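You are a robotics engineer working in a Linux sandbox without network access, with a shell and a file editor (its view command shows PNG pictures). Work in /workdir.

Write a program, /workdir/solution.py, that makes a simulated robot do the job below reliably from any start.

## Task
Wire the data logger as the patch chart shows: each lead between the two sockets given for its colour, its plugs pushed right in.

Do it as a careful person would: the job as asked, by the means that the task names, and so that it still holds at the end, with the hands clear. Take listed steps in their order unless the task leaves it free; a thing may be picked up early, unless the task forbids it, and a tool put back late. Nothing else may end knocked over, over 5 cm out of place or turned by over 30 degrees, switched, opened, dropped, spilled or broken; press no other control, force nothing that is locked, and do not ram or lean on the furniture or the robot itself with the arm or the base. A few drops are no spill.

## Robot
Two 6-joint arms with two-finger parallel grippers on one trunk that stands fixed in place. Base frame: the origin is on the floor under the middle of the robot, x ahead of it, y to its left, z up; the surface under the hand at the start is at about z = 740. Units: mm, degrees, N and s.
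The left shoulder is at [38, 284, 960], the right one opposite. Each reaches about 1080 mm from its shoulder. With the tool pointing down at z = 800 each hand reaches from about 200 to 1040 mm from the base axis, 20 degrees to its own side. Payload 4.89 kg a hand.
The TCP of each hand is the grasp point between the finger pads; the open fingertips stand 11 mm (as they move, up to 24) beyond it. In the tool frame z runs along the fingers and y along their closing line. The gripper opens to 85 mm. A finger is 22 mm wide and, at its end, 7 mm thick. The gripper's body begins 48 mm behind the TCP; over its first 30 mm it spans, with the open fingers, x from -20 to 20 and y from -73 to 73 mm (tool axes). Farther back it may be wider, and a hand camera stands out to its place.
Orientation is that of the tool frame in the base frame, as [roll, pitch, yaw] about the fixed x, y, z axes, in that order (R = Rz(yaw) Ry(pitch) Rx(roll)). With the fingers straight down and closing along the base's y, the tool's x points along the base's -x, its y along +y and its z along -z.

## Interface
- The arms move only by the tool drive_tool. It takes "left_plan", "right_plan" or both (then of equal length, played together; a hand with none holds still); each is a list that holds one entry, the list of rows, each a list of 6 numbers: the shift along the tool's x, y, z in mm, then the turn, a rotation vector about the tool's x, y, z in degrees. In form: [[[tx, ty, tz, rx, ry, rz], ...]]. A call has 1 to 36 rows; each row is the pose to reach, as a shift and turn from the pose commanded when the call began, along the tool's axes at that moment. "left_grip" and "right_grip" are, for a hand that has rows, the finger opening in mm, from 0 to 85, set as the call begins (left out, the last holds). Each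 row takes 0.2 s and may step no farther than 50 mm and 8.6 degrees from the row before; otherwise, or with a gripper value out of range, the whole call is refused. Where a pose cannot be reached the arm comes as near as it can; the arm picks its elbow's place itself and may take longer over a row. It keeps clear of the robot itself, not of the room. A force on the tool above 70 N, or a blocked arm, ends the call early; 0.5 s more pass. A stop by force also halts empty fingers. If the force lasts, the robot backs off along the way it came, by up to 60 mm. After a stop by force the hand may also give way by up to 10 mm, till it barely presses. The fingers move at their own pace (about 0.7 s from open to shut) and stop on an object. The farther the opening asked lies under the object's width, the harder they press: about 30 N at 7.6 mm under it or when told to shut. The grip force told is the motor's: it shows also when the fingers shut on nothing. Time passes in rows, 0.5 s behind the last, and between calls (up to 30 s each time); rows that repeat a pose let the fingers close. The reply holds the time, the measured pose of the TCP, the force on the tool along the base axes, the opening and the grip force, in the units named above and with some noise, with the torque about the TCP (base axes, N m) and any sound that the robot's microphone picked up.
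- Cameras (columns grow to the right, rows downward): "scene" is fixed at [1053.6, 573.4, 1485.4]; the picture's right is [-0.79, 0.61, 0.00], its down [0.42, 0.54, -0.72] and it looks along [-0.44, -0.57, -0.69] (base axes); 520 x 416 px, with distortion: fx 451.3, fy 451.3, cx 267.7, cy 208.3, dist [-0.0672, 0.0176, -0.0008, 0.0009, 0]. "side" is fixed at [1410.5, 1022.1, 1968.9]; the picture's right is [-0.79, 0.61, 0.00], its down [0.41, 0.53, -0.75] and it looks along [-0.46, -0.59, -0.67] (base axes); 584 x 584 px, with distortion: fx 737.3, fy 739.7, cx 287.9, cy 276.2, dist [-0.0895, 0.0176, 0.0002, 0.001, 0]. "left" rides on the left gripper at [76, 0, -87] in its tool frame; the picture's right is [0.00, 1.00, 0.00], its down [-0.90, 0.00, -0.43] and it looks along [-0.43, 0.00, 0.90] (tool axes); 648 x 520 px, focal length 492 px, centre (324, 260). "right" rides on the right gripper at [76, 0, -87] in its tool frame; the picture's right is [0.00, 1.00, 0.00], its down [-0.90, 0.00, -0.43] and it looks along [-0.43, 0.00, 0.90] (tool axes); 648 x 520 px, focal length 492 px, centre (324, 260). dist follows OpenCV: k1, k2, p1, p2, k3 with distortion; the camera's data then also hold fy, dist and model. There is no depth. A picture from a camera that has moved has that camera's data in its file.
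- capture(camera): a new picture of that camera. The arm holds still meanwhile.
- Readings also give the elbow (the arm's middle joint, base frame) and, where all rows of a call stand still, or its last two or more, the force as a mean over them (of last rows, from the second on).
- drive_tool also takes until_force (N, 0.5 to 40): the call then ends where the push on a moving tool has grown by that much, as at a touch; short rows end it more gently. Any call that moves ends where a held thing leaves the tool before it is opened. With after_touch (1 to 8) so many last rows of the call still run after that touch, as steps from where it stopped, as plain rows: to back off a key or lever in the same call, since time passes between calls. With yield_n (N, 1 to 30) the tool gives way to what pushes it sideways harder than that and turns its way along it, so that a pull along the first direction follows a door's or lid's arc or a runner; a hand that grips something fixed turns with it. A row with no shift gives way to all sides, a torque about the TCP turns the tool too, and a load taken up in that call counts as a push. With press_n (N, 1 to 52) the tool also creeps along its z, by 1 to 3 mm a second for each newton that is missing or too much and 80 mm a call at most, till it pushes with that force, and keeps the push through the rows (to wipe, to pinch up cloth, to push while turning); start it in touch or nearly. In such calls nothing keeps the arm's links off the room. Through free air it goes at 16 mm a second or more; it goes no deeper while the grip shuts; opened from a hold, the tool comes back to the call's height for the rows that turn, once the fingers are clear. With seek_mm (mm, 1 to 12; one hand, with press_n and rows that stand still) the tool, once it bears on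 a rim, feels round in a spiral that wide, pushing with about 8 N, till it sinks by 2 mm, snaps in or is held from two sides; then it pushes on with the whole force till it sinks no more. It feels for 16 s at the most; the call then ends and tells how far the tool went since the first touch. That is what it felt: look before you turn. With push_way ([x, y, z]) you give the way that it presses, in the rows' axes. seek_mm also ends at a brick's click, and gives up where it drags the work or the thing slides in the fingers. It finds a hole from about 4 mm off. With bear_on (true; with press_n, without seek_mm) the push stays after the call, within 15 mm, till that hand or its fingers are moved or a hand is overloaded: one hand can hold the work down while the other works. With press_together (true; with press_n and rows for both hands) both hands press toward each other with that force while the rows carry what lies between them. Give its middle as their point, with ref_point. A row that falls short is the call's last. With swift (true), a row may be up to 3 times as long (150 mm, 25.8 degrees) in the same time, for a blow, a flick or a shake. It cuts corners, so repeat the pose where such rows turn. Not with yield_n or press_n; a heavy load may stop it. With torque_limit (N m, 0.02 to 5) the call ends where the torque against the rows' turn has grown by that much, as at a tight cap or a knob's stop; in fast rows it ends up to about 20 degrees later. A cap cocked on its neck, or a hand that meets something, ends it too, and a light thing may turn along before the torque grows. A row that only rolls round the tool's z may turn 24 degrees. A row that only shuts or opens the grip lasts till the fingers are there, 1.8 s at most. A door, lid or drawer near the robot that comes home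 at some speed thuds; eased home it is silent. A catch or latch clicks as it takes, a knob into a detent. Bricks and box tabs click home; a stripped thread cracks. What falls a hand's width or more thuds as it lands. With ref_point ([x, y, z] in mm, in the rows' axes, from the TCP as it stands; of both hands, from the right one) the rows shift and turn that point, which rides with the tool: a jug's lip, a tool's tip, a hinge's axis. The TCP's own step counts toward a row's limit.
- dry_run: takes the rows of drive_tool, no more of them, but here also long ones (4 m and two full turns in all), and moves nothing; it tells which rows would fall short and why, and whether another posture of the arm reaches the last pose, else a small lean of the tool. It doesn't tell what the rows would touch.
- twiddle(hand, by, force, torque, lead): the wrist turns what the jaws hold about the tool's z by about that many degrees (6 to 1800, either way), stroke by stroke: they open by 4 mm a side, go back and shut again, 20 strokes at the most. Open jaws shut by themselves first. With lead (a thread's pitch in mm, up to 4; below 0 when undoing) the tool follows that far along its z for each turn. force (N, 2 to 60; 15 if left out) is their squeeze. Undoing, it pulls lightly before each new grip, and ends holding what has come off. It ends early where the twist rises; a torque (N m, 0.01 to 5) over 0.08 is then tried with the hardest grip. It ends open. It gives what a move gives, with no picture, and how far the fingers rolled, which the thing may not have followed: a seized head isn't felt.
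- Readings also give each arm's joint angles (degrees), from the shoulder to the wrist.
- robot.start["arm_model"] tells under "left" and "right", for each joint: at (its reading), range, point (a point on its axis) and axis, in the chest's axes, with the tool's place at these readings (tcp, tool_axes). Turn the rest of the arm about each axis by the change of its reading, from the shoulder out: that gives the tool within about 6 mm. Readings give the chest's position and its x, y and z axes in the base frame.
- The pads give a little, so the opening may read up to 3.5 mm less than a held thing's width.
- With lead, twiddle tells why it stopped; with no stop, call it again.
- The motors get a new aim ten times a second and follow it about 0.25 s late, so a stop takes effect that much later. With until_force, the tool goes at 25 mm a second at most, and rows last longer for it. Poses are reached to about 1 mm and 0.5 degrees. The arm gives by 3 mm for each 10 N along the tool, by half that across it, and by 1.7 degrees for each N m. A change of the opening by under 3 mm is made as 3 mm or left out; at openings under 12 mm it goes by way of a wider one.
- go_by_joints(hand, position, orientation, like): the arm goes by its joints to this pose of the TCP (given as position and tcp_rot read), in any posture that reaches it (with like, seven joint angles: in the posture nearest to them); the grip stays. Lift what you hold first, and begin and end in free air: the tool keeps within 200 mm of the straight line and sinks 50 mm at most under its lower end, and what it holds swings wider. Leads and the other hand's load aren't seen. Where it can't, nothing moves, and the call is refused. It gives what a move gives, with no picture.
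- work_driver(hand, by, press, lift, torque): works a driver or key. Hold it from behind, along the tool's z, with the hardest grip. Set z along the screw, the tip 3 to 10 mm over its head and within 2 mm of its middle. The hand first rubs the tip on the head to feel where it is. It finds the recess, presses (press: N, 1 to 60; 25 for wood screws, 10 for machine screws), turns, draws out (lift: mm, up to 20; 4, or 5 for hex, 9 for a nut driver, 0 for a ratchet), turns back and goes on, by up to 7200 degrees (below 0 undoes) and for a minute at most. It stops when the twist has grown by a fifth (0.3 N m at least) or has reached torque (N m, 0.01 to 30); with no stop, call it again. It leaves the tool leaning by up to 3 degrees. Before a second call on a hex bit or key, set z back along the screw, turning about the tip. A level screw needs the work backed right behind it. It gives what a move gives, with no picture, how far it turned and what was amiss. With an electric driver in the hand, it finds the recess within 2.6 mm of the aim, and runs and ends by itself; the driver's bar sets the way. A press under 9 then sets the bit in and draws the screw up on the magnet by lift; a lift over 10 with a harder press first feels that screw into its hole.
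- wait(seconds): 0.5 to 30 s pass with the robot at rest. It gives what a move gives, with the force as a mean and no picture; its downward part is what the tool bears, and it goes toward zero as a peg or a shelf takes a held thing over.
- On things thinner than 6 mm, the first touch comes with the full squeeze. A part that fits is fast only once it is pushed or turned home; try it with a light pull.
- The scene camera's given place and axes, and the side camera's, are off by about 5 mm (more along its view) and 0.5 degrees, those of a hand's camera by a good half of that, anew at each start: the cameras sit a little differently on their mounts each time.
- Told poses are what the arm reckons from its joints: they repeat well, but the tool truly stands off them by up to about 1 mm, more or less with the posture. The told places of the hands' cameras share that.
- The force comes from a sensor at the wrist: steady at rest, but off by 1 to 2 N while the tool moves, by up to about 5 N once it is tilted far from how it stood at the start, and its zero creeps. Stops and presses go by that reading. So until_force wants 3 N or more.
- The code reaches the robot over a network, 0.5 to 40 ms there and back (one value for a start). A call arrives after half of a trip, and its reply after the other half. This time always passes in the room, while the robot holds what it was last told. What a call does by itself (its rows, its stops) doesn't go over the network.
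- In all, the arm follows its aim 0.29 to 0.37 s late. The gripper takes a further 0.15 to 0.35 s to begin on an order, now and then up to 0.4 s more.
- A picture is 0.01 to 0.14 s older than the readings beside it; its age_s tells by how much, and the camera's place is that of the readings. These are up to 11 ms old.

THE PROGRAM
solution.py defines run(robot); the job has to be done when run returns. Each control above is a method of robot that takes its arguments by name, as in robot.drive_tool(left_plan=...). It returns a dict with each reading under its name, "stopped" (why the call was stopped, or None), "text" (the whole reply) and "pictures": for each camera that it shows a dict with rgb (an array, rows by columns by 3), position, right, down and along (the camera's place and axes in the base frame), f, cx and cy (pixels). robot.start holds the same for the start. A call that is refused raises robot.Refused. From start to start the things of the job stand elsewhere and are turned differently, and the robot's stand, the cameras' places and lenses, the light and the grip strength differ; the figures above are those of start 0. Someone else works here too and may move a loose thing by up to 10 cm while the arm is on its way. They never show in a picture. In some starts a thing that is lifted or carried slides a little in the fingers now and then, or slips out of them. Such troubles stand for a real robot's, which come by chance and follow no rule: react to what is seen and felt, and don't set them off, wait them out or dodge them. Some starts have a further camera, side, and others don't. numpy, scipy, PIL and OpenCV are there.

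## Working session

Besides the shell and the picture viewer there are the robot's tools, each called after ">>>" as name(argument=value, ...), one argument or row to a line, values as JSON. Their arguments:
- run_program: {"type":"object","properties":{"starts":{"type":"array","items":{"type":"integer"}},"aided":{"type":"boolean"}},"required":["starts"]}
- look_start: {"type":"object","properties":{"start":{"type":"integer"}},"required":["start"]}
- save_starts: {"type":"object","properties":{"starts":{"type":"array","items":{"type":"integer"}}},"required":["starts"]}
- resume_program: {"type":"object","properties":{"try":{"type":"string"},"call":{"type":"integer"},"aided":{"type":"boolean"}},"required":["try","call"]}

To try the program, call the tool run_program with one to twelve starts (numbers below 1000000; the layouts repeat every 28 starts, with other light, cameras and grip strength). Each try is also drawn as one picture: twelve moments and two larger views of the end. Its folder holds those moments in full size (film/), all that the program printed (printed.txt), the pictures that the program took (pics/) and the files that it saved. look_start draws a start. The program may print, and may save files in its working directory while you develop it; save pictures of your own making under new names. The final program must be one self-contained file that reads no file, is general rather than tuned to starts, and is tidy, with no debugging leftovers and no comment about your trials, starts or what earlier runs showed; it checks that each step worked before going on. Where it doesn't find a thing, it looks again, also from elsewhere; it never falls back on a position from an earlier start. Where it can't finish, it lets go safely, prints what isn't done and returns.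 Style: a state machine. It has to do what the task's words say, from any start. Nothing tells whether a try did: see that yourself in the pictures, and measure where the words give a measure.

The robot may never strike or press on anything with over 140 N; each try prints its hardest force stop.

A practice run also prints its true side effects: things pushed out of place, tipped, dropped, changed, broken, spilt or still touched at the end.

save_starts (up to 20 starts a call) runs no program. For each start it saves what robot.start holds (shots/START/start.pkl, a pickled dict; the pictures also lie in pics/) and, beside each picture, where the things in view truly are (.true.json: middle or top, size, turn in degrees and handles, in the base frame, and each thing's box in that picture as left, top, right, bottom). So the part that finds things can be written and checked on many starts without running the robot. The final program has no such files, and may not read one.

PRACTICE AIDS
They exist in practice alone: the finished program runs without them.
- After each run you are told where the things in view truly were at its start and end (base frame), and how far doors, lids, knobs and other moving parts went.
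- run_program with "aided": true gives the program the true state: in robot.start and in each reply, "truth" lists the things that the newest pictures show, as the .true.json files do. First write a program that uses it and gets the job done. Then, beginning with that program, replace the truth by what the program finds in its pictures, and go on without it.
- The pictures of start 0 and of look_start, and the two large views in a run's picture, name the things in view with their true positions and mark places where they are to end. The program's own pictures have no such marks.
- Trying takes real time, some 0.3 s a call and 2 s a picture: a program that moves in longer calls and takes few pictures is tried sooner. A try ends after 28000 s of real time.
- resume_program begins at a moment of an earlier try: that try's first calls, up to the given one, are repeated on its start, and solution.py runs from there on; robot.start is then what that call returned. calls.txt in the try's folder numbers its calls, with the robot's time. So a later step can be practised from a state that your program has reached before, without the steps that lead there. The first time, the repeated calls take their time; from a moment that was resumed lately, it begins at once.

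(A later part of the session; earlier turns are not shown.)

View /workdir/view/a.png

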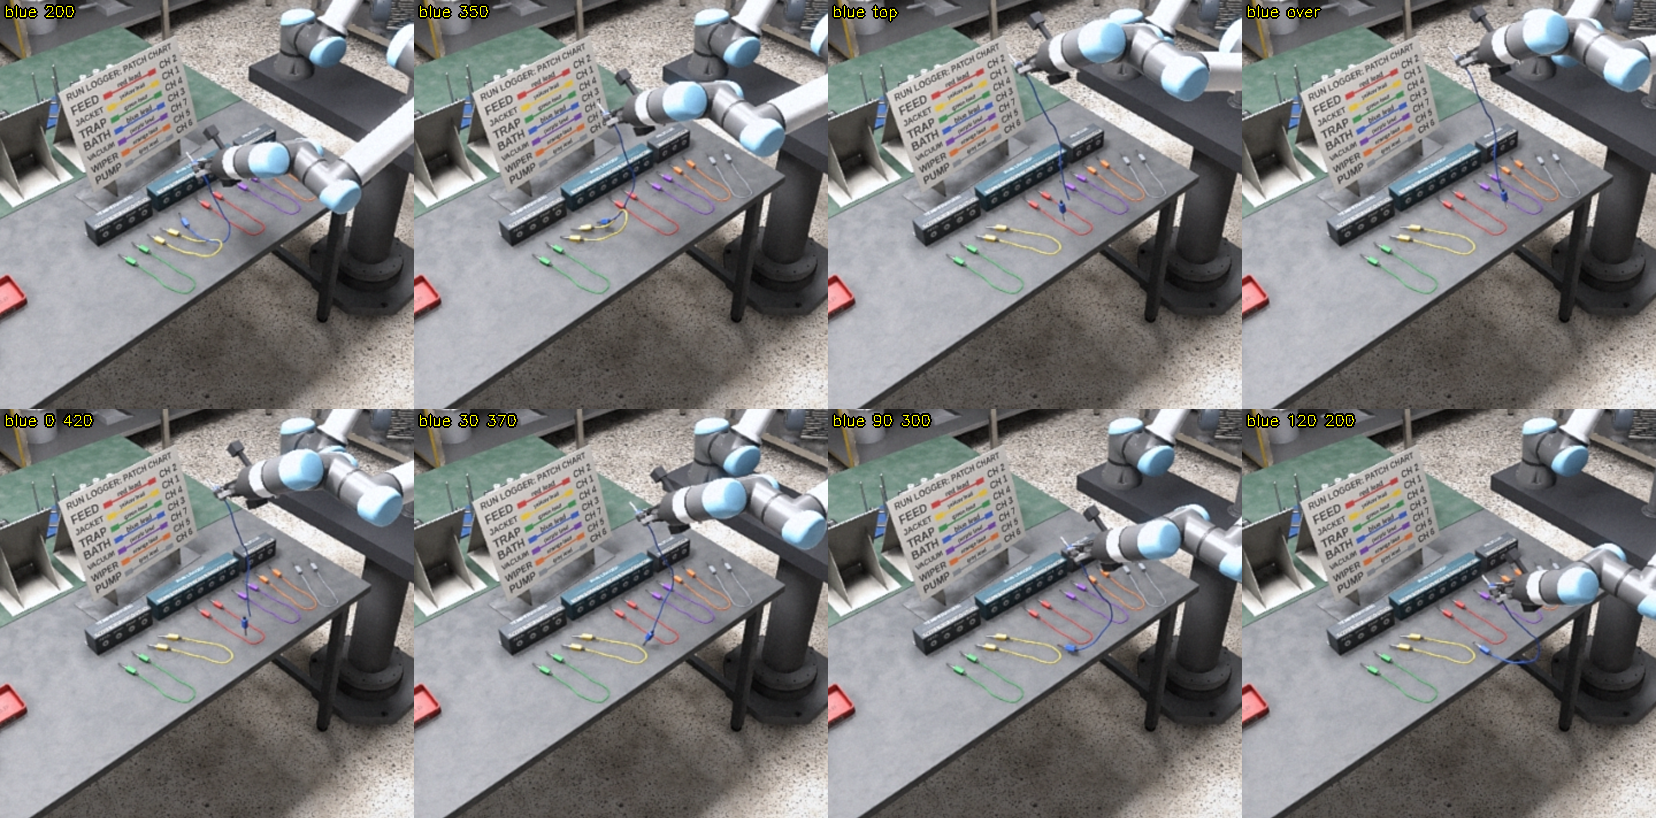

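```bash
cd /workdir && ls && ls src dev && wc -l src/*.py && cat src/a_head.py src/b_view.py src/c_row.py
```

```text
dev
pics
runs
shots
solution.py
src
start0
view
dev:
att.py
base.py
build.sh
cal006.pkl
cam.py
ed.py
ex1.py
ex2.py
ex3.py
ex4.py
ex5.py
ex6.py
fake.py
fixcal.py
flip.pkl
hook.py
kin.py
lib.py
mont.py
o2.py
ortho.py
pic.py
plugs006.pkl
solution_010.py
solution_013.py
sum.py
survey.py
t.py
t_card.py
t_chart.py
t_dims.py
t_fk.py
t_flip.py
t_flip2.py
t_hang.py
t_hue.py
t_pick.py
t_plan.py
t_plug.py
t_plug2.py
t_plug3.py
t_reach.py
t_right.py
t_row.py
t_row2.py
tr.py
v.py
v2.py
v3.py

src:
a_head.py
b_view.py
c_row.py
d_chart.py
e_plug.py
f_arm.py
g_plan.py
h_job.py
  111 src/a_head.py
  115 src/b_view.py
  138 src/c_row.py
  125 src/d_chart.py
  222 src/e_plug.py
  143 src/f_arm.py
  303 src/g_plan.py
  502 src/h_job.py
 1659 total
"""Wires the data logger as its patch chart shows.

A hand camera finds the row of sockets and reads the chart by comparing its words with the labels on the boxes.
Then plug after plug is looked for, gripped, measured in the hand, pushed home and checked.
Lengths are in mm, angles in degrees, forces in N; vectors are in the base frame unless their name says otherwise.
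"""
import itertools
from collections import Counter
from dataclasses import dataclass, replace
from functools import cache, cached_property

import cv2
import numpy as np
from scipy.optimize import least_squares, linear_sum_assignment
from scipy.spatial.transform import Rotation

UP = np.array([0.0, 0.0, 1.0])
BENCH_Z = 740.0

# The boxes: sockets from left to right as one faces them, the logger's channels, and the sources from the ends inward.
SOCKET_STEPS = np.cumsum([0, 42, 42, 42, 76, 42, 42, 42, 42, 42, 42, 77, 42, 42], dtype=float)
CHANNELS = range(4, 11)
SOURCES = (0, 1, 2, 3, 13, 12, 11)
SOCKET_HEIGHT, BOX_HEIGHT, BOX_DEPTH, BOX_END = 32.0, 64.0, 50.0, 34.0
RING_RADIUS, HOLE_RADIUS = 9.0, 3.5

# The chart: a drawn lead's length, the step from one to the next, and in these units the card with its stand.
CHART_UNITS = np.array([194.0, 35.0, 0.0])
CHART_CORNERS = np.array([(-0.64, -1.85, 0.0), (1.55, 8.7, 0.0)])

# A plug, along its axis from the front of its body: the pin ahead, the square body and the dark boot behind.
PIN, PIN_RADIUS = 30.0, 3.0
BODY, BODY_HALF, BODY_ROUND = 30.0, 7.0, 3.0
BOOT_END, BOOT_RADII = 40.0, (4.5, 2.8)
CORD, CORD_RADIUS = 340.0, 2.0
HUES = {"red": 0, "orange": 24, "yellow": 52, "green": 135, "blue": 218, "purple": 274}
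COLOURS = (*HUES, "grey")

# An arm: the left shoulder from the chest, and the links from there to the TCP.
SHOULDER = np.array([60.0, 420.0, 0.0])
UPPER_ARM, FOREARM, WRIST_OFFSET, WRIST_LINK, TOOL_LENGTH = 425.0, 392.2, 133.3, 99.7, 242.0
LINK_RADIUS = 72.0

# The hand: its camera's place, and the picture's right, down and way ahead as columns, in the tool's axes.
CAMERA_PLACE = np.array([76.5, 0.0, -86.8])
CAMERA_AXES = np.array([[0.0, -0.903, -0.43], [1.0, 0.0, 0.0], [0.0, -0.43, 0.903]])
CAMERA_TILT = 25.5

# The work: the last look over a plug, the pin's tip at the look before a socket, the opening that lets a plug go.
HOVER, AIM_OUT, AIM_UP, RELEASE = 65.0, 35.0, 22.0, 21.0
TRAVEL_HEIGHT = 115.0

# Out from the boxes: how far the loop of a plugged-in lead reaches, and how far out a plug may be laid.
LOOP_REACH, OUTMOST = 160.0, 275.0

# The gap that counts as pushed right in, and how often a lead is taken up before it is given up.
HOME_GAP, MOST_ATTEMPTS = 0.9, 30


def fingertip(opening):
    """How far the fingertips stand beyond the TCP."""
    return float(np.interp(opening, (0, 14, 28, 45, 65, 85), (24.0, 24.0, 23.5, 22.0, 18.0, 11.0)))


# ---------------------------------------------------------------- geometry

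def unit(vector):
    vector = np.asarray(vector, float)
    return vector / np.maximum(np.linalg.norm(vector, axis=-1, keepdims=True), 1e-9)


def length(vector):
    return float(np.linalg.norm(vector))


def turn(axis, degrees):
    return Rotation.from_rotvec(unit(axis) * degrees, degrees=True).as_matrix()


def angle_between(first, second):
    """The angle between two orientations."""
    return float(np.degrees(Rotation.from_matrix(first.T @ second).magnitude()))


def heading(vector):
    return float(np.degrees(np.arctan2(vector[1], vector[0])))


def direction(degrees):
    """The level unit vector of a heading."""
    radians = np.radians(degrees)
    return np.stack([np.cos(radians), np.sin(radians), 0 * radians], axis=-1)


def wrap(degrees):
    return (degrees + 180.0) % 360.0 - 180.0


def level_axes(forward):
    """Columns: the given direction, its left and its up."""
    forward = unit(forward)
    left = unit(np.cross(UP, forward))
    return np.stack([forward, left, np.cross(forward, left)], axis=-1)


def tool_axes(forward, pitch, roll=0.0):
    """Fingers down and closing across `forward`, camera ahead; then pitched forward and rolled about `forward`."""
    axes = level_axes(forward)
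    return axes @ turn([1, 0, 0], roll) @ turn([0, 1, 0], -pitch) @ np.diag([1.0, -1.0, -1.0])


# ---------------------------------------------------------------- pictures

class View:
    """A hand camera's picture. `mount` corrects the told place: a shift and a turn in the camera's own axes."""

    def __init__(self, picture, mount=np.zeros(6), opening=85.0):
        self.rgb, self.opening = np.asarray(picture["rgb"], np.float32), opening
        self.focus, self.centre = picture["f"], np.array([picture["cx"], picture["cy"]]) - 0.5
        self.told_position = np.asarray(picture["position"], float)
        self.told_axes = Rotation.from_matrix(
            np.column_stack([picture["right"], picture["down"], picture["along"]])).as_matrix()
        self.remount(mount)

    def remount(self, mount):
        self.position = self.told_position + self.told_axes @ mount[:3]
        self.axes = self.told_axes @ Rotation.from_rotvec(mount[3:], degrees=True).as_matrix()

    def project(self, points):
        local = (points - self.position) @ self.axes
        return self.centre + self.focus * local[..., :2] / np.maximum(local[..., 2:], 1.0)

    def shows(self, points, margin=2):
        pixels = self.project(points)
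        return np.all((pixels >= margin) & (pixels < np.array(self.rgb.shape[1::-1]) - 1 - margin), axis=-1)

    def hides(self, points):
        """Whether the hand's own fingers stand before points."""
        tool = self.told_axes @ CAMERA_AXES.T
        eye, rays = CAMERA_PLACE + (self.position - self.told_position) @ tool, (points - self.position) @ tool
        hidden = np.zeros(points.shape[:-1], bool)
        for x in np.linspace(-12, 12, 7):
            _, y, z = np.moveaxis(eye + rays * (x - eye[0]) / np.minimum(rays[..., :1], -1e-6), -1, 0)
            back, aside = fingertip(self.opening) - z, np.abs(y) - self.opening / 2
            hidden |= (back > 0) & (aside > -1) & (aside < 13 + np.maximum(0.6 * back, 2.5 * (back - 35)))
        return hidden

    def rays(self, pixels):
        flat = (np.asarray(pixels, float) - self.centre) / self.focus
        return np.concatenate([flat, np.ones_like(flat[..., :1])], axis=-1) @ self.axes.T

    def on_level(self, pixels, z):
        rays = self.rays(pixels)
        return self.position + rays * (z - self.position[2]) / np.minimum(rays[..., 2:], -1e-3)

    def sample(self, image, points):
        """The image's values at points in space."""
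        return sample(image, self.project(points))

    @cached_property
    def tones(self):
        """The colours on a scale where an edge is as strong in the shade as in the light."""
        return np.log(cv2.GaussianBlur(self.rgb, (0, 0), 0.8) + 30.0)

    @cached_property
    def edges(self):
        """For each pixel, how clearly an edge passes, as a vector at twice the angle of its normal."""
        dx, dy = (cv2.Sobel(self.tones, cv2.CV_32F, *order, scale=1 / 8) for order in ((1, 0), (0, 1)))
        xx, yy, xy = (dx * dx).sum(axis=2), (dy * dy).sum(axis=2), (dx * dy).sum(axis=2)
        return cv2.GaussianBlur(np.dstack([xx - yy, 2 * xy]) / (xx + yy + 0.04 ** 2)[..., None], (0, 0), 1.0)

    @cached_property
    def balanced(self):
        """The colours without the cast, which shows on the grey things that fill most of a picture."""
        pixels = self.rgb[::4, ::4].reshape(-1, 3)
        pale = pixels[(pixels.min(axis=1) > np.maximum(40, 0.75 * pixels.max(axis=1))) & (pixels.max(axis=1) < 250)]
        cast = np.median(pale / pale.mean(axis=1, keepdims=True), axis=0) if len(pale) > 500 else np.ones(3)
        smooth = cv2.GaussianBlur(self.rgb, (0, 0), 0.6)
        return (smooth / (1 + (cast - 1) * np.clip((255 - smooth.min(axis=2, keepdims=True)) / 15, 0, 1))).astype("f4")

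    @cached_property
    def light(self):
        return self.tones.max(axis=2)

    @cached_property
    def vivid(self):
        """From 0 where a pixel is grey to 1 where it has a strong colour."""
        top = self.balanced.max(axis=2)
        spread = (top - self.balanced.min(axis=2)) / np.interp(top, (0, 235, 255), (25, 260, 170)).astype("f4")
        return np.clip((spread - 0.12) / 0.18, 0, 1)

    @cached_property
    def nearest_hue(self):
        hue = cv2.cvtColor(self.balanced, cv2.COLOR_RGB2HSV)[..., :1]
        return np.abs(wrap(hue - np.array(list(HUES.values()), np.float32))).argmin(axis=2)

    def painted(self, colour):
        """From 0 to 1, how surely a pixel has this colour; none is surely grey."""
        return self.vivid * (self.nearest_hue == COLOURS.index(colour))

    def foreign(self, colour):
        """From 0 to 1, how surely a pixel has another lead's colour; a highlight shifts the hue and doesn't count."""
        return (self.vivid - self.painted(colour)) * (self.rgb.min(axis=2) < 150)

    @cached_property
    def glare(self):
        """1 where the picture is too bright to show anything."""
        return cv2.GaussianBlur((self.rgb.min(axis=2) > 235).astype(np.float32), (0, 0), 1.0) ** 3


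def sample(image, pixels):
    flat = pixels.reshape(-1, 2).astype(np.float32)
    count = len(flat)
    flat = np.resize(flat, (-(-count // 1024), 1024, 2))
    values = cv2.remap(image, flat, None, cv2.INTER_LINEAR, borderMode=cv2.BORDER_REPLICATE)
    return values.reshape(-1, *image.shape[2:])[:count].reshape(pixels.shape[:-1] + image.shape[2:])


def grid(origin, across, down, columns, rows):
    """Points of a plane, as an array of rows by columns."""
    return origin + np.multiply.outer(rows, down)[:, None] + np.multiply.outer(columns, across)[None]


def peak_shift(before, peak, after):
    """Where a parabola through three values has its top, from the middle one."""
    return np.clip(0.5 * (before - after) / np.minimum(before - 2 * peak + after, -1e-9), -1, 1)


# ---------------------------------------------------------------- the row of sockets

@dataclass
class Row:
    """The first socket's middle, and the heading of the way into the sockets."""
    first: np.ndarray
    yaw: float

    @property
    def inward(self):
        return direction(self.yaw)

    @property
    def rightward(self):
        return np.cross(self.inward, UP)

    @property
    def sockets(self):
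        return self.first + np.outer(SOCKET_STEPS, self.rightward)

    @property
    def bench(self):
        return self.first[2] - SOCKET_HEIGHT

    def point(self, along, out, height):
        """A place given along the row, out from its front and over the bench."""
        return self.first + along * self.rightward - out * self.inward + (height - SOCKET_HEIGHT) * UP

    def along(self, points):
        return (points - self.first) @ self.rightward

    def out(self, points):
        return (self.first - points) @ self.inward

    def distance(self, points):
        """How far points lie from the block that the boxes make together."""
        local = np.stack([self.along(points), self.out(points), points[..., 2] - self.bench], axis=-1)
        nearest = np.clip(local, (-BOX_END, -BOX_DEPTH, 0), (SOCKET_STEPS[-1] + BOX_END, 0, BOX_HEIGHT))
        return np.linalg.norm(local - nearest, axis=-1)

    def hides(self, points, eye):
        """Whether the boxes stand between the eye and points."""
        rays = (eye - points) / (eye[2] - points[..., 2:])
        return np.any([self.distance(points + rays * rise) < 2 for rise in range(0, 64, 8)], axis=0)


def ring_spots(view):
    """Pixels at the middle of light ovals with a dark hole."""
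    grey = cv2.GaussianBlur(view.rgb.mean(axis=2), (0, 0), 0.6)
    spots = []
    for level in np.geomspace(30, 220, 16):
        outlines, tree = cv2.findContours((grey > level).astype(np.uint8), cv2.RETR_CCOMP, cv2.CHAIN_APPROX_NONE)
        for outline, (_, _, child, _) in zip(outlines, tree[0] if outlines else []):
            if child < 0 or tree[0][child][0] >= 0 or not 16 < len(outline) < 300:
                continue
            middle, (short, long), _ = cv2.fitEllipse(outline)
            area, hole = cv2.contourArea(outline), outlines[child][:, 0]
            if (abs(area / (np.pi * short * long / 4 + 1) - 1) < 0.08 and long < 2.5 * short
                    and cv2.contourArea(hole) < 0.45 * area and length(hole.mean(axis=0) - middle) < 0.12 * long
                    and all(length(spot - middle) > 4 for spot in spots)):
                spots.append(np.array(middle))
    return np.reshape(spots, (-1, 2))


def find_row(view):
    """The row that explains most rings in a picture, or None where too few fit."""
    spots = view.on_level(ring_spots(view), BENCH_Z + SOCKET_HEIGHT)
    best, most = None, 8
    for first, second in itertools.permutations(spots, 2):
        span = length(second - first)
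        if (second - first) @ view.axes[:, 0] < 0 or not 110 < span < 140:
            continue
        for start in SOCKET_STEPS:
            places = first + np.outer(SOCKET_STEPS - start, second - first) / 126.0
            gaps = np.linalg.norm(places[:, None] - spots, axis=2)
            found = gaps.min(axis=1) < 6
            if found.sum() > most:
                best, most = (SOCKET_STEPS[found], spots[gaps.argmin(axis=1)[found]]), found.sum()
    if best is None:
        return None
    way, first = np.polyfit(*best, 1)
    return Row(view.position + (first - view.position) / length(way), heading(np.cross(UP, way)))


def measure_rings(view, row, reach=6.0):
    """For each socket whose ring shows within `reach` of where the row has it: the pixel of its middle."""
    step, half = 0.25, RING_RADIUS + 2
    radii = np.hypot(*np.meshgrid(*[np.arange(-half, half + step / 2, step)] * 2))
    pattern = cv2.GaussianBlur(((radii < RING_RADIUS) & (radii > HOLE_RADIUS)).astype(np.float32), (0, 0), 2)
    offsets = np.arange(-half - reach, half + reach + step / 2, step)
    grey, found = view.rgb.mean(axis=2), {}
    for index, socket in enumerate(row.sockets):
        facing = unit(socket - view.position) @ row.inward
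        if facing < 0.2 or not view.shows(grid(socket, row.rightward, UP, [-half, half], [-half, half])).all():
            continue
        patch = view.sample(grey, grid(socket, row.rightward, -UP, offsets, offsets))
        fit = cv2.matchTemplate(patch, pattern, cv2.TM_CCOEFF_NORMED)
        down, across = np.unravel_index(fit.argmax(), fit.shape)
        if fit.max() > 0.8 and 0 < min(down, across) and max(down, across) < len(fit) - 1:
            shift = np.array([across + peak_shift(*fit[down, across - 1:across + 2]),
                              down + peak_shift(*fit[down - 1:down + 2, across])]) * step - reach
            found[index] = view.project(socket + shift[0] * row.rightward - shift[1] * UP)
    return found


def fit_row(sightings, row, mount, free_row=True):
    """Fits the row and the camera's mount to the rings seen in several pictures; each may be a little misplaced."""
    def unpack(values):
        return (Row(values[:3], values[3]) if free_row else row), values[4:10], values[10:].reshape(-1, 6)

    def misfit(values):
        trial, trial_mount, slips = unpack(values)
        errors = [trial_mount / [5, 5, 7, 0.6, 0.6, 0.6], (slips / [0.4, 0.4, 0.4, 0.05, 0.05, 0.05]).ravel()]
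        for (view, rings), slip in zip(sightings, slips):
            view.remount(trial_mount + slip)
            errors.append((view.project(trial.sockets[list(rings)]) - list(rings.values())).ravel() / 0.25)
        return np.concatenate(errors)

    start = np.concatenate([row.first, [row.yaw], mount, np.zeros(6 * len(sightings))])
    row, mount, _ = unpack(least_squares(misfit, start, loss="soft_l1", f_scale=2.0, max_nfev=30).x)
    for view, _ in sightings:
        view.remount(mount)
    return row, mount


def row_nearby(view, row):
    """The row as this picture has it, which takes out the small error of the arm's posture."""
    rings = measure_rings(view, row, 4.0)
    if not rings:
        return row

    def misfit(shift):
        errors = view.project(row.sockets[list(rings)] + shift) - list(rings.values())
        return np.concatenate([errors.ravel() / 0.8, shift / [1.5, 1.0, 0.8]])

    return Row(row.first + least_squares(misfit, np.zeros(3), loss="soft_l1", f_scale=2.0).x, row.yaw)
```

```bash
cd /workdir && cat src/e_plug.py src/f_arm.py
```

```text
# ---------------------------------------------------------------- plugs in pictures

@dataclass
class Plug:
    """The middle of the body's front, and the plug's axes: along the pin, to the left and up. Both may be stacks."""
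    front: np.ndarray
    axes: np.ndarray
    colour: str = None

    @property
    def forward(self):
        return self.axes[..., 0]

    def at(self, along):
        return self.front + along * self.forward

    def place(self, points):
        """Points given in the plug's own axes, in the base frame."""
        return self.front[..., None, :] + points @ np.swapaxes(self.axes, -1, -2)

    def moved(self, steps):
        """Shifted along its own axes and turned about the middle of its body."""
        axes = self.axes @ Rotation.from_rotvec(steps[..., 3:], degrees=True).as_matrix()
        return Plug(self.at(-BODY / 2) + steps[..., :3] @ self.axes.T + BODY / 2 * axes[..., 0], axes, self.colour)

    def pick(self, index):
        return Plug(self.front[index], self.axes[index], self.colour)

    def over(self, points, margin):
        """Whether points lie in the plug or under it."""
        along, left, up = np.moveaxis((points - self.front) @ self.axes, -1, 0)
        half = margin + np.where((along < margin) & (along > -BODY - margin), BODY_HALF, PIN_RADIUS + 0.5)
        return (along < PIN + margin) & (along > -BOOT_END - margin) & (np.abs(left) < half) & (up < half)


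def grazing(eye, circles, side):
    """In a cross-section made of circles (x, y, radius): where the eye's ray grazes one side, and the normal there."""
    circles = np.array(circles, float)
    normals = side * unit((circles[:, :2] - eye[..., None, :])[..., ::-1] * [-1, 1])
    points = circles[:, :2] + circles[:, 2:] * normals
    outermost = ((points - circles[:, :2].mean(axis=0)) * normals).sum(axis=-1).argmax(axis=-1)[..., None, None]
    return (np.take_along_axis(values, outermost, axis=-2)[..., 0, :] for values in (points, normals))


def outline(plug, view):
    """Pixels on the plug's silhouette, and the outward normals there: body, then boot, then pin."""
    eye = np.einsum("...i,...ij->...j", view.position - plug.front, plug.axes)
    core, points, normals, tangents = BODY_HALF - BODY_ROUND, [], [], []

    def add(axis, places, point, normal):
        for place in places:
            points.append(np.insert(point, axis, place, axis=-1))
            normals.append(np.insert(normal, axis, 0.0, axis=-1))
            tangents.append(np.eye(3)[axis])

    section = [(y, z, BODY_ROUND) for y in (core, -core) for z in (core, -core)]
    profile = [(-BODY_ROUND, core, BODY_ROUND), (BODY_ROUND - BODY, core, BODY_ROUND),
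               (0, PIN_RADIUS - 0.3, 0), (-BODY, BOOT_RADII[0] - 0.3, 0)]
    for side in (1, -1):
        add(0, np.linspace(-4, 4 - BODY, 6), *grazing(eye[..., 1:], section, side))
    for side in (1, -1):
        add(1, (-2.4, -0.8, 0.8, 2.4), *grazing(eye[..., ::2], profile, side))
    across = unit(eye[..., :0:-1] * [-1, 1])
    for side, share in itertools.product((1, -1), (0.35, 0.6, 0.85)):
        add(0, [-BODY - share * (BOOT_END - BODY)], side * across * np.interp(share, (0, 1), BOOT_RADII), side * across)
    ahead = np.broadcast_to([1.0, 0.0], across.shape)
    add(1, (-0.7, 0.7), ahead * -BOOT_END + [0, CORD_RADIUS], -ahead)
    for side in (1, -1):
        add(0, np.linspace(11, PIN - 3, 5), side * across * PIN_RADIUS, side * across)
    add(1, (-0.6, 0.6), ahead * PIN + np.sign(PIN - eye[..., :1]) * [0, PIN_RADIUS - 1], ahead)

    points, normals = np.stack(points, axis=-2), np.stack(normals, axis=-2)
    pixels = view.project(plug.place(points))
    across = unit((view.project(plug.place(points + tangents)) - pixels)[..., ::-1] * [-1, 1])
    outward = ((view.project(plug.place(points + normals)) - pixels) * across).sum(axis=-1, keepdims=True)
    return pixels, across * np.sign(outward)


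BODY_SIDES, BODY_EDGE, BOOT_EDGE, PIN_EDGE = slice(0, 12), slice(0, 20), slice(20, 28), slice(28, 40)


def likeness(plug, view):
    """About 1 for a plug that shows well: edges along the outline, a body that stands out, a dark boot, a bare pin."""
    pixels, normals = outline(plug, view)
    doubled = np.stack([normals[..., 0] ** 2 - normals[..., 1] ** 2, 2 * normals.prod(axis=-1)], axis=-1)
    glaring = sample(view.glare, pixels)
    edges = ((sample(view.edges, pixels) * doubled).sum(axis=-1) + 0.3 * glaring).mean(axis=-1)

    step = 1.3 * normals * view.focus / np.linalg.norm(plug.front - view.position, axis=-1)[..., None, None]
    inside, outside = (pixels - step)[..., BODY_EDGE, :], (pixels + step)[..., BODY_EDGE, :]
    coloured = sample(view.vivid, inside) - 0.5 * sample(view.vivid, outside) + 0.3 * glaring[..., BODY_EDGE]
    body = plug.place(np.array([(x, y, 5.5) for x in (-4, -11, -19, -26) for y in (-4.0, 0, 4.0)]))
    top = np.median(view.sample(view.light, body), axis=-1)
    lighter = np.clip((top[..., None] - sample(view.light, outside) - 0.03) / 0.12, -1, 1).mean(axis=-1)
    grey = np.maximum(lighter, 0.6 * view.sample(view.glare, body).mean(axis=-1))
    grey -= 1.5 * view.sample(view.vivid, body).mean(axis=-1)

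    boot = plug.place(np.array([(-34, 0, 3), (-36, 0, 2.5), (-38, 0, 2.5)]))
    contrast = top - np.median(view.sample(view.light, boot), axis=-1)
    dark = np.clip(contrast / 0.45, 0, 1) * np.clip(1.5 - view.sample(view.vivid, boot).min(axis=-1), 0, 1)
    painted = view.sample(view.vivid, plug.place(np.array([(x, 0, 1.5) for x in (9, 14, 19, 24)]))).mean(axis=-1)
    return edges + 0.4 * np.maximum(coloured.mean(axis=-1), 0.8 * grey) + 0.2 * dark - 0.15 * painted - 0.1


def best_match(plug, view, *ranges):
    """Of all shifts and turns in these six ranges, the likest."""
    trials = plug.moved(np.array(list(itertools.product(*ranges)), float))
    return trials.pick(likeness(trials, view).argmax())


def colour_of(plug, view):
    """Judged where the body and the cord are neither shining nor too bright for the camera."""
    pixels, normals = outline(plug, view)
    scale = view.focus / length(plug.front - view.position)
    rim = pixels[BODY_EDGE, None] - normals[BODY_EDGE, None] * (scale * np.array([[0.3], [1.0], [1.8], [2.6]]))
    shown = sample(view.glare, rim).min(axis=1) < 0.5
    if np.sum(sample(view.vivid, rim).max(axis=1) > 0.5) <= 0.45 * shown.sum():
        return "grey"
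    cord = view.project(plug.place(np.array([(x, y, 1.0) for x in (-42, -44, -46) for y in (-1, 0, 1)])))
    pixels = np.concatenate([rim.reshape(-1, 2), cord])
    hue, saturation, _ = cv2.cvtColor(sample(view.balanced, pixels)[None], cv2.COLOR_RGB2HSV)[0].T
    weights = saturation ** 2 * np.where(sample(view.rgb, pixels).max(axis=1) < 246, 1.0, 0.05)
    return max(HUES, key=lambda name: (weights * np.exp(-0.5 * (wrap(hue - HUES[name]) / 12) ** 2)).sum())


def edge_offsets(view, colour, pixels, normals, reach):
    """How far out along each normal the plug's edge lies, and how far that can be trusted."""
    offsets = np.arange(-2 * reach, 2 * reach + 0.25, 0.5)
    profiles = sample(view.balanced, pixels[:, None] + normals[:, None] * offsets[:, None])
    profiles /= profiles.max(axis=(1, 2), keepdims=True) + 30
    if colour != "grey":
        profiles[BODY_SIDES] /= profiles[BODY_SIDES].max(axis=2, keepdims=True) + 0.15
    tint = np.full(3, 1 / 3) if colour == "grey" else np.cos(np.radians(HUES[colour] - np.array([0, 120, 240])))
    levels = profiles.mean(axis=2)
    levels[BODY_EDGE] = -np.maximum.accumulate((profiles[BODY_EDGE] @ tint)[:, ::-1], axis=1)[:, ::-1]
    slopes = levels[:, 2:] - levels[:, :-2]
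    slopes[PIN_EDGE] = np.abs(slopes[PIN_EDGE])
    peaks = (slopes[:, 1:-1] >= slopes[:, :-2]) & (slopes[:, 1:-1] > np.maximum(slopes[:, 2:], 0))
    rating = peaks * slopes[:, 1:-1] * np.exp(-0.5 * (offsets[2:-2] / (0.7 * reach)) ** 2)
    lines, best = np.arange(len(pixels)), rating.argmax(axis=1)
    shift = peak_shift(slopes[lines, best], slopes[lines, best + 1], slopes[lines, best + 2])
    trust = rating[lines, best] / (rating[lines, best] + 0.03)
    trust[PIN_EDGE.start:-2] *= 0.3
    trust[BOOT_EDGE.start:BOOT_EDGE.stop - 2] *= 0.6
    return offsets[best + 2] + 0.5 * shift, trust


def fit_plug(plug, views, spread, expected=None):
    """Draws the outline onto the pictures' edges. `spread` tells how far the plug may be from the expected one."""
    expected, spread = expected or plug, np.asarray(spread, float)
    for reach in (2.5, 2.0, 1.5, 1.2, 1.0):
        off = np.concatenate([(plug.at(-BODY / 2) - expected.at(-BODY / 2)) @ plug.axes,
                              Rotation.from_matrix(expected.axes.T @ plug.axes).as_rotvec(degrees=True)])
        slopes, gaps = [np.diag(1 / spread)], [-off / spread]
        for view in views:
            pixels, normals = outline(plug, view)
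            scale = view.focus / length(plug.front - view.position)
            offsets, trust = edge_offsets(view, plug.colour, pixels, normals, max(2.0, reach * scale))
            trust = trust / np.hypot(0.5, offsets / reach ** 2)
            change = ((outline(plug.moved(0.1 * np.eye(6)), view)[0] - pixels) * normals).sum(axis=-1).T / 0.1
            slopes.append(change * trust[:, None])
            gaps.append(offsets * trust)
        plug = plug.moved(np.linalg.lstsq(np.concatenate(slopes), np.concatenate(gaps), rcond=None)[0])
    return plug


def turned_round(plug, view):
    """The plug end for end where the picture rather shows that, else None. A grey cord can pass for a pin."""
    def rating(trial):
        points = np.array([[(x, y, 2.0) for y in np.arange(-4.5, 5)] for x in (-45, -43, -37, -34)])
        cord, boot = view.sample(view.light, trial.place(points)).reshape(2, 2, -1).mean(axis=1)
        step = cord[1:-1] - np.max([boot[:-2], boot[1:-1], boot[2:]], axis=0)
        return likeness(trial, view) + step.max()

    turned = plug.moved(np.array([0, 0, 0, 0, 0, 180.0]))
    turned = best_match(turned, view, (-4, -2, 0, 2, 4), (-1.5, 0, 1.5), [0], [0], [0], (-4, 0, 4))
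    turned = fit_plug(turned, [view], (3, 3, 0.3, 0.1, 0.5, 8))
    return turned if rating(turned) > rating(plug) else None


def dark_spots(view, row):
    """Places on the bench that are dark over about a boot's size, the darkest first."""
    along, out = np.arange(-200.0, SOCKET_STEPS[-1] + 200), np.arange(-BOX_DEPTH, 340.0)
    points = grid(row.point(0, 0, BODY_HALF), row.rightward, -row.inward, along, out)
    light = view.sample(view.light, points)
    dip = cv2.GaussianBlur(light, (0, 0), 5.0) - cv2.GaussianBlur(light, (0, 0), 2.0)
    closed = cv2.morphologyEx(light, cv2.MORPH_CLOSE, np.ones((15, 15), np.uint8)) - light
    spots = (dip == cv2.dilate(dip, np.ones((5, 5), np.uint8))) & (dip > 0.04) & (closed > 0.15)
    spots = points[spots][np.argsort(-dip[spots])]
    return spots[view.shows(spots, 4) & ~view.hides(spots) & ~row.hides(spots, view.position)][:150]


def in_sight(plug, view, row):
    """Whether the body and the boot show in the picture, with the pin outside the boxes."""
    points = plug.place(np.array([(8.0, 0, 0), (-BODY / 2, 0, 0), (3 - BOOT_END, 0, 0)]))
    free = view.shows(points, 20) & ~view.hides(points) & ~row.hides(points, view.position)
    return free.all(axis=-1) & (row.distance(plug.at(PIN - 4)) > 0)


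def find_plugs(view, row):
    """The plugs that lie on the bench."""
    boots = dark_spots(view, row)
    if not len(boots):
        return []
    axes = level_axes(direction(np.arange(0, 360, 8)))
    trials = Plug(boots[:, None] + (BODY + 4.5) * axes[..., 0], np.broadcast_to(axes, (len(boots), *axes.shape)))
    rating, found = likeness(trials, view) * in_sight(trials, view, row), []
    for boot in np.argsort(-rating.max(axis=1))[:40]:
        plug = trials.pick((boot, rating[boot].argmax()))
        plug = best_match(plug, view, (-4, -2, 0, 2, 4), (-3, -1.5, 0, 1.5, 3), [0], [0], [0], (-8, -4, 0, 4, 8))
        plug = fit_plug(replace(plug, colour=colour_of(plug, view)), [view], (3, 3, 0.3, 0.1, 0.5, 8))
        found.append((likeness(plug, view) * in_sight(plug, view, row), plug))
    plugs = []
    for rating, plug in sorted(found, key=lambda pair: -pair[0]):
        middle = plug.at(-BODY / 2)
        if rating > 0.58 and all(length(middle - other.at(-BODY / 2)) > 13 for other in plugs):
            plug = turned_round(plug, view) or plug
            if likeness(plug, view) > 0.7 - 0.1 * view.sample(view.glare, middle + BODY_HALF * UP):
                plugs.append(replace(plug, colour=colour_of(plug, view)))
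    return plugs


# ---------------------------------------------------------------- the arms

@dataclass
class Pose:
    """The TCP and the tool's axes. Both may be stacks."""
    position: np.ndarray
    axes: np.ndarray

    def shifted(self, step):
        return Pose(self.position + step, self.axes)

    def place(self, points):
        """Points given in the tool's axes, in the base frame."""
        return self.position[..., None, :] + points @ np.swapaxes(self.axes, -1, -2)

    def pick(self, index):
        return Pose(self.position[index], self.axes[index])

    def toward(self, other, share):
        swing = Rotation.from_matrix(self.axes.T @ other.axes).as_rotvec()
        return Pose(self.position + share * (other.position - self.position),
                    self.axes @ Rotation.from_rotvec(share * swing).as_matrix())

    def held(self, plug):
        """A plug in the tool's axes."""
        return Plug((plug.front - self.position) @ self.axes, self.axes.T @ plug.axes, plug.colour)

    def holding(self, held):
        """A held plug in the base frame."""
        return Plug(self.position + self.axes @ held.front, self.axes @ held.axes, held.colour)


def pose_that_puts(held, front, axes):
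    """The pose that brings a held plug's front and axes there."""
    tool = axes @ held.axes.T
    return Pose(front - tool @ held.front, tool)


def viewing_pose(target, distance, way, tilt):
    """The pose whose camera looks at the target, along the heading `way` and tilted from straight down."""
    axes = tool_axes(direction(way), tilt + CAMERA_TILT)
    return Pose(target - axes @ (distance * CAMERA_AXES[:, 2] + CAMERA_PLACE), axes)


@dataclass
class Posture:
    """An arm's joints from the elbow to the hand, its spare reach, and the turn and lean of its last joint."""
    joints: np.ndarray
    spare: np.ndarray
    twist: np.ndarray
    lean: np.ndarray


class Arm:
    def __init__(self, robot, name):
        self.robot, self.name, self.side = robot, name, 1 if name == "left" else -1
        self.shoulder = np.array(robot.start["chest position"]) + SHOULDER * [1, self.side, 1]
        self.mount, self.calibrated, self.stopped, self.snapped = np.zeros(6), False, "", False
        self.read(robot.start)
        self.aim = self.pose

    def read(self, reply):
        axes = Rotation.from_euler("xyz", reply[f"{self.name}_tcp_rot"], degrees=True).as_matrix()
        self.pose = Pose(np.array(reply[f"{self.name}_position"], float), axes)
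        self.width = reply[f"{self.name}_gripper_width"]

    def posture(self, pose):
        along = pose.axes[..., 2]
        hand = pose.position - TOOL_LENGTH * along
        flat = (hand - self.shoulder) * [1, 1, 0]
        offset = np.arcsin(np.minimum(WRIST_OFFSET / np.linalg.norm(flat, axis=-1, keepdims=True), 1.0))
        ahead = unit(flat) * np.cos(offset) + self.side * np.cross(UP, unit(flat)) * np.sin(offset)
        aside = np.cross(UP, ahead)
        link = unit(np.cross(along, aside))
        wrist = hand - WRIST_LINK * link + self.side * WRIST_OFFSET * aside
        span = np.linalg.norm(wrist - self.shoulder, axis=-1, keepdims=True)
        near = np.minimum((UPPER_ARM ** 2 + span ** 2 - FOREARM ** 2) / (2 * span), UPPER_ARM)
        line = unit(wrist - self.shoulder)
        elbow = self.shoulder + near * line + np.sqrt(UPPER_ARM ** 2 - near ** 2) * np.cross(line, aside)
        joints = np.stack([elbow, wrist, hand - WRIST_LINK * link, hand], axis=-2)
        twist = np.degrees(np.arctan2((link * pose.axes[..., 1]).sum(-1), -(link * pose.axes[..., 0]).sum(-1)))
        return Posture(joints, UPPER_ARM + FOREARM - span[..., 0], twist, np.abs((along * aside).sum(-1)))

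    def reaches(self, pose, spare=5.0):
        posture = self.posture(pose)
        return ((posture.spare > spare) & (posture.spare < 580) & (np.abs(posture.twist) < 168)
                & (posture.lean < 0.99) & (posture.joints[..., 2].min(axis=-1) > BENCH_Z + 85))

    def drive(self, poses, grip=None, **options):
        """Plays poses as rows; False if the call was stopped. Afterwards the arm is taken to be at its aim."""
        rows = [[*((pose.position - self.aim.position) @ self.aim.axes),
                 *Rotation.from_matrix(self.aim.axes.T @ pose.axes).as_rotvec(degrees=True)] for pose in poses]
        options[f"{self.name}_plan"] = [np.round(rows, 3).tolist()]
        if grip is not None:
            options[f"{self.name}_grip"] = float(grip)
        reply = self.robot.drive_tool(**options)
        self.read(reply)
        self.aim, self.stopped = self.pose, reply["stopped"] or ""
        self.snapped |= "snap" in reply["text"]
        return not self.stopped

    def path(self, start, end, pace):
        """Rows between two poses, turning the way that keeps the last joint off its stop."""
        swing = self.posture(start).twist - self.posture(end).twist
        if abs(swing) > 120:
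            middle = Pose((start.position + end.position) / 2, turn(UP, swing / 2) @ start.axes)
            return self.path(start, middle, pace) + self.path(middle, end, pace)
        count = int(max(length(end.position - start.position) / pace, angle_between(start.axes, end.axes) / 7)) + 1
        return [start.toward(end, (index + 1) / count) for index in range(count)]

    def move(self, *stations, pace=40.0, **options):
        """Goes from station to station; False if it was stopped on the way."""
        rows = [row for start, end in zip((self.aim, *stations), stations) for row in self.path(start, end, pace)]
        while rows:
            count = next((index for index, row in enumerate(rows)
                          if index == 34 or angle_between(self.aim.axes, row.axes) > 120), len(rows))
            part, rows = rows[:count], rows[count:]
            if not self.drive(part + part[-1:], **options):
                return False
            if rows:
                rows = self.path(self.aim, rows[0], pace) + rows[1:]
        return True

    def push(self, way, distance, **options):
        """Aims so far along a way that the arm's give makes a force, then lets the force go."""
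        end = self.aim.shifted(distance * way)
        if self.move(end, pace=3, **options):
            self.aim = end
        self.move(self.pose)

    def settle(self, pose):
        """Takes out what a move has left of its way."""
        for _ in range(2):
            if length(self.pose.position - pose.position) > 0.7 or angle_between(self.pose.axes, pose.axes) > 0.6:
                self.move(pose)

    def grip(self, opening):
        self.drive([self.aim] * 4, grip=opening)

    def look(self):
        return View(self.robot.capture(camera=self.name)["pictures"][self.name], self.mount, self.width)
```

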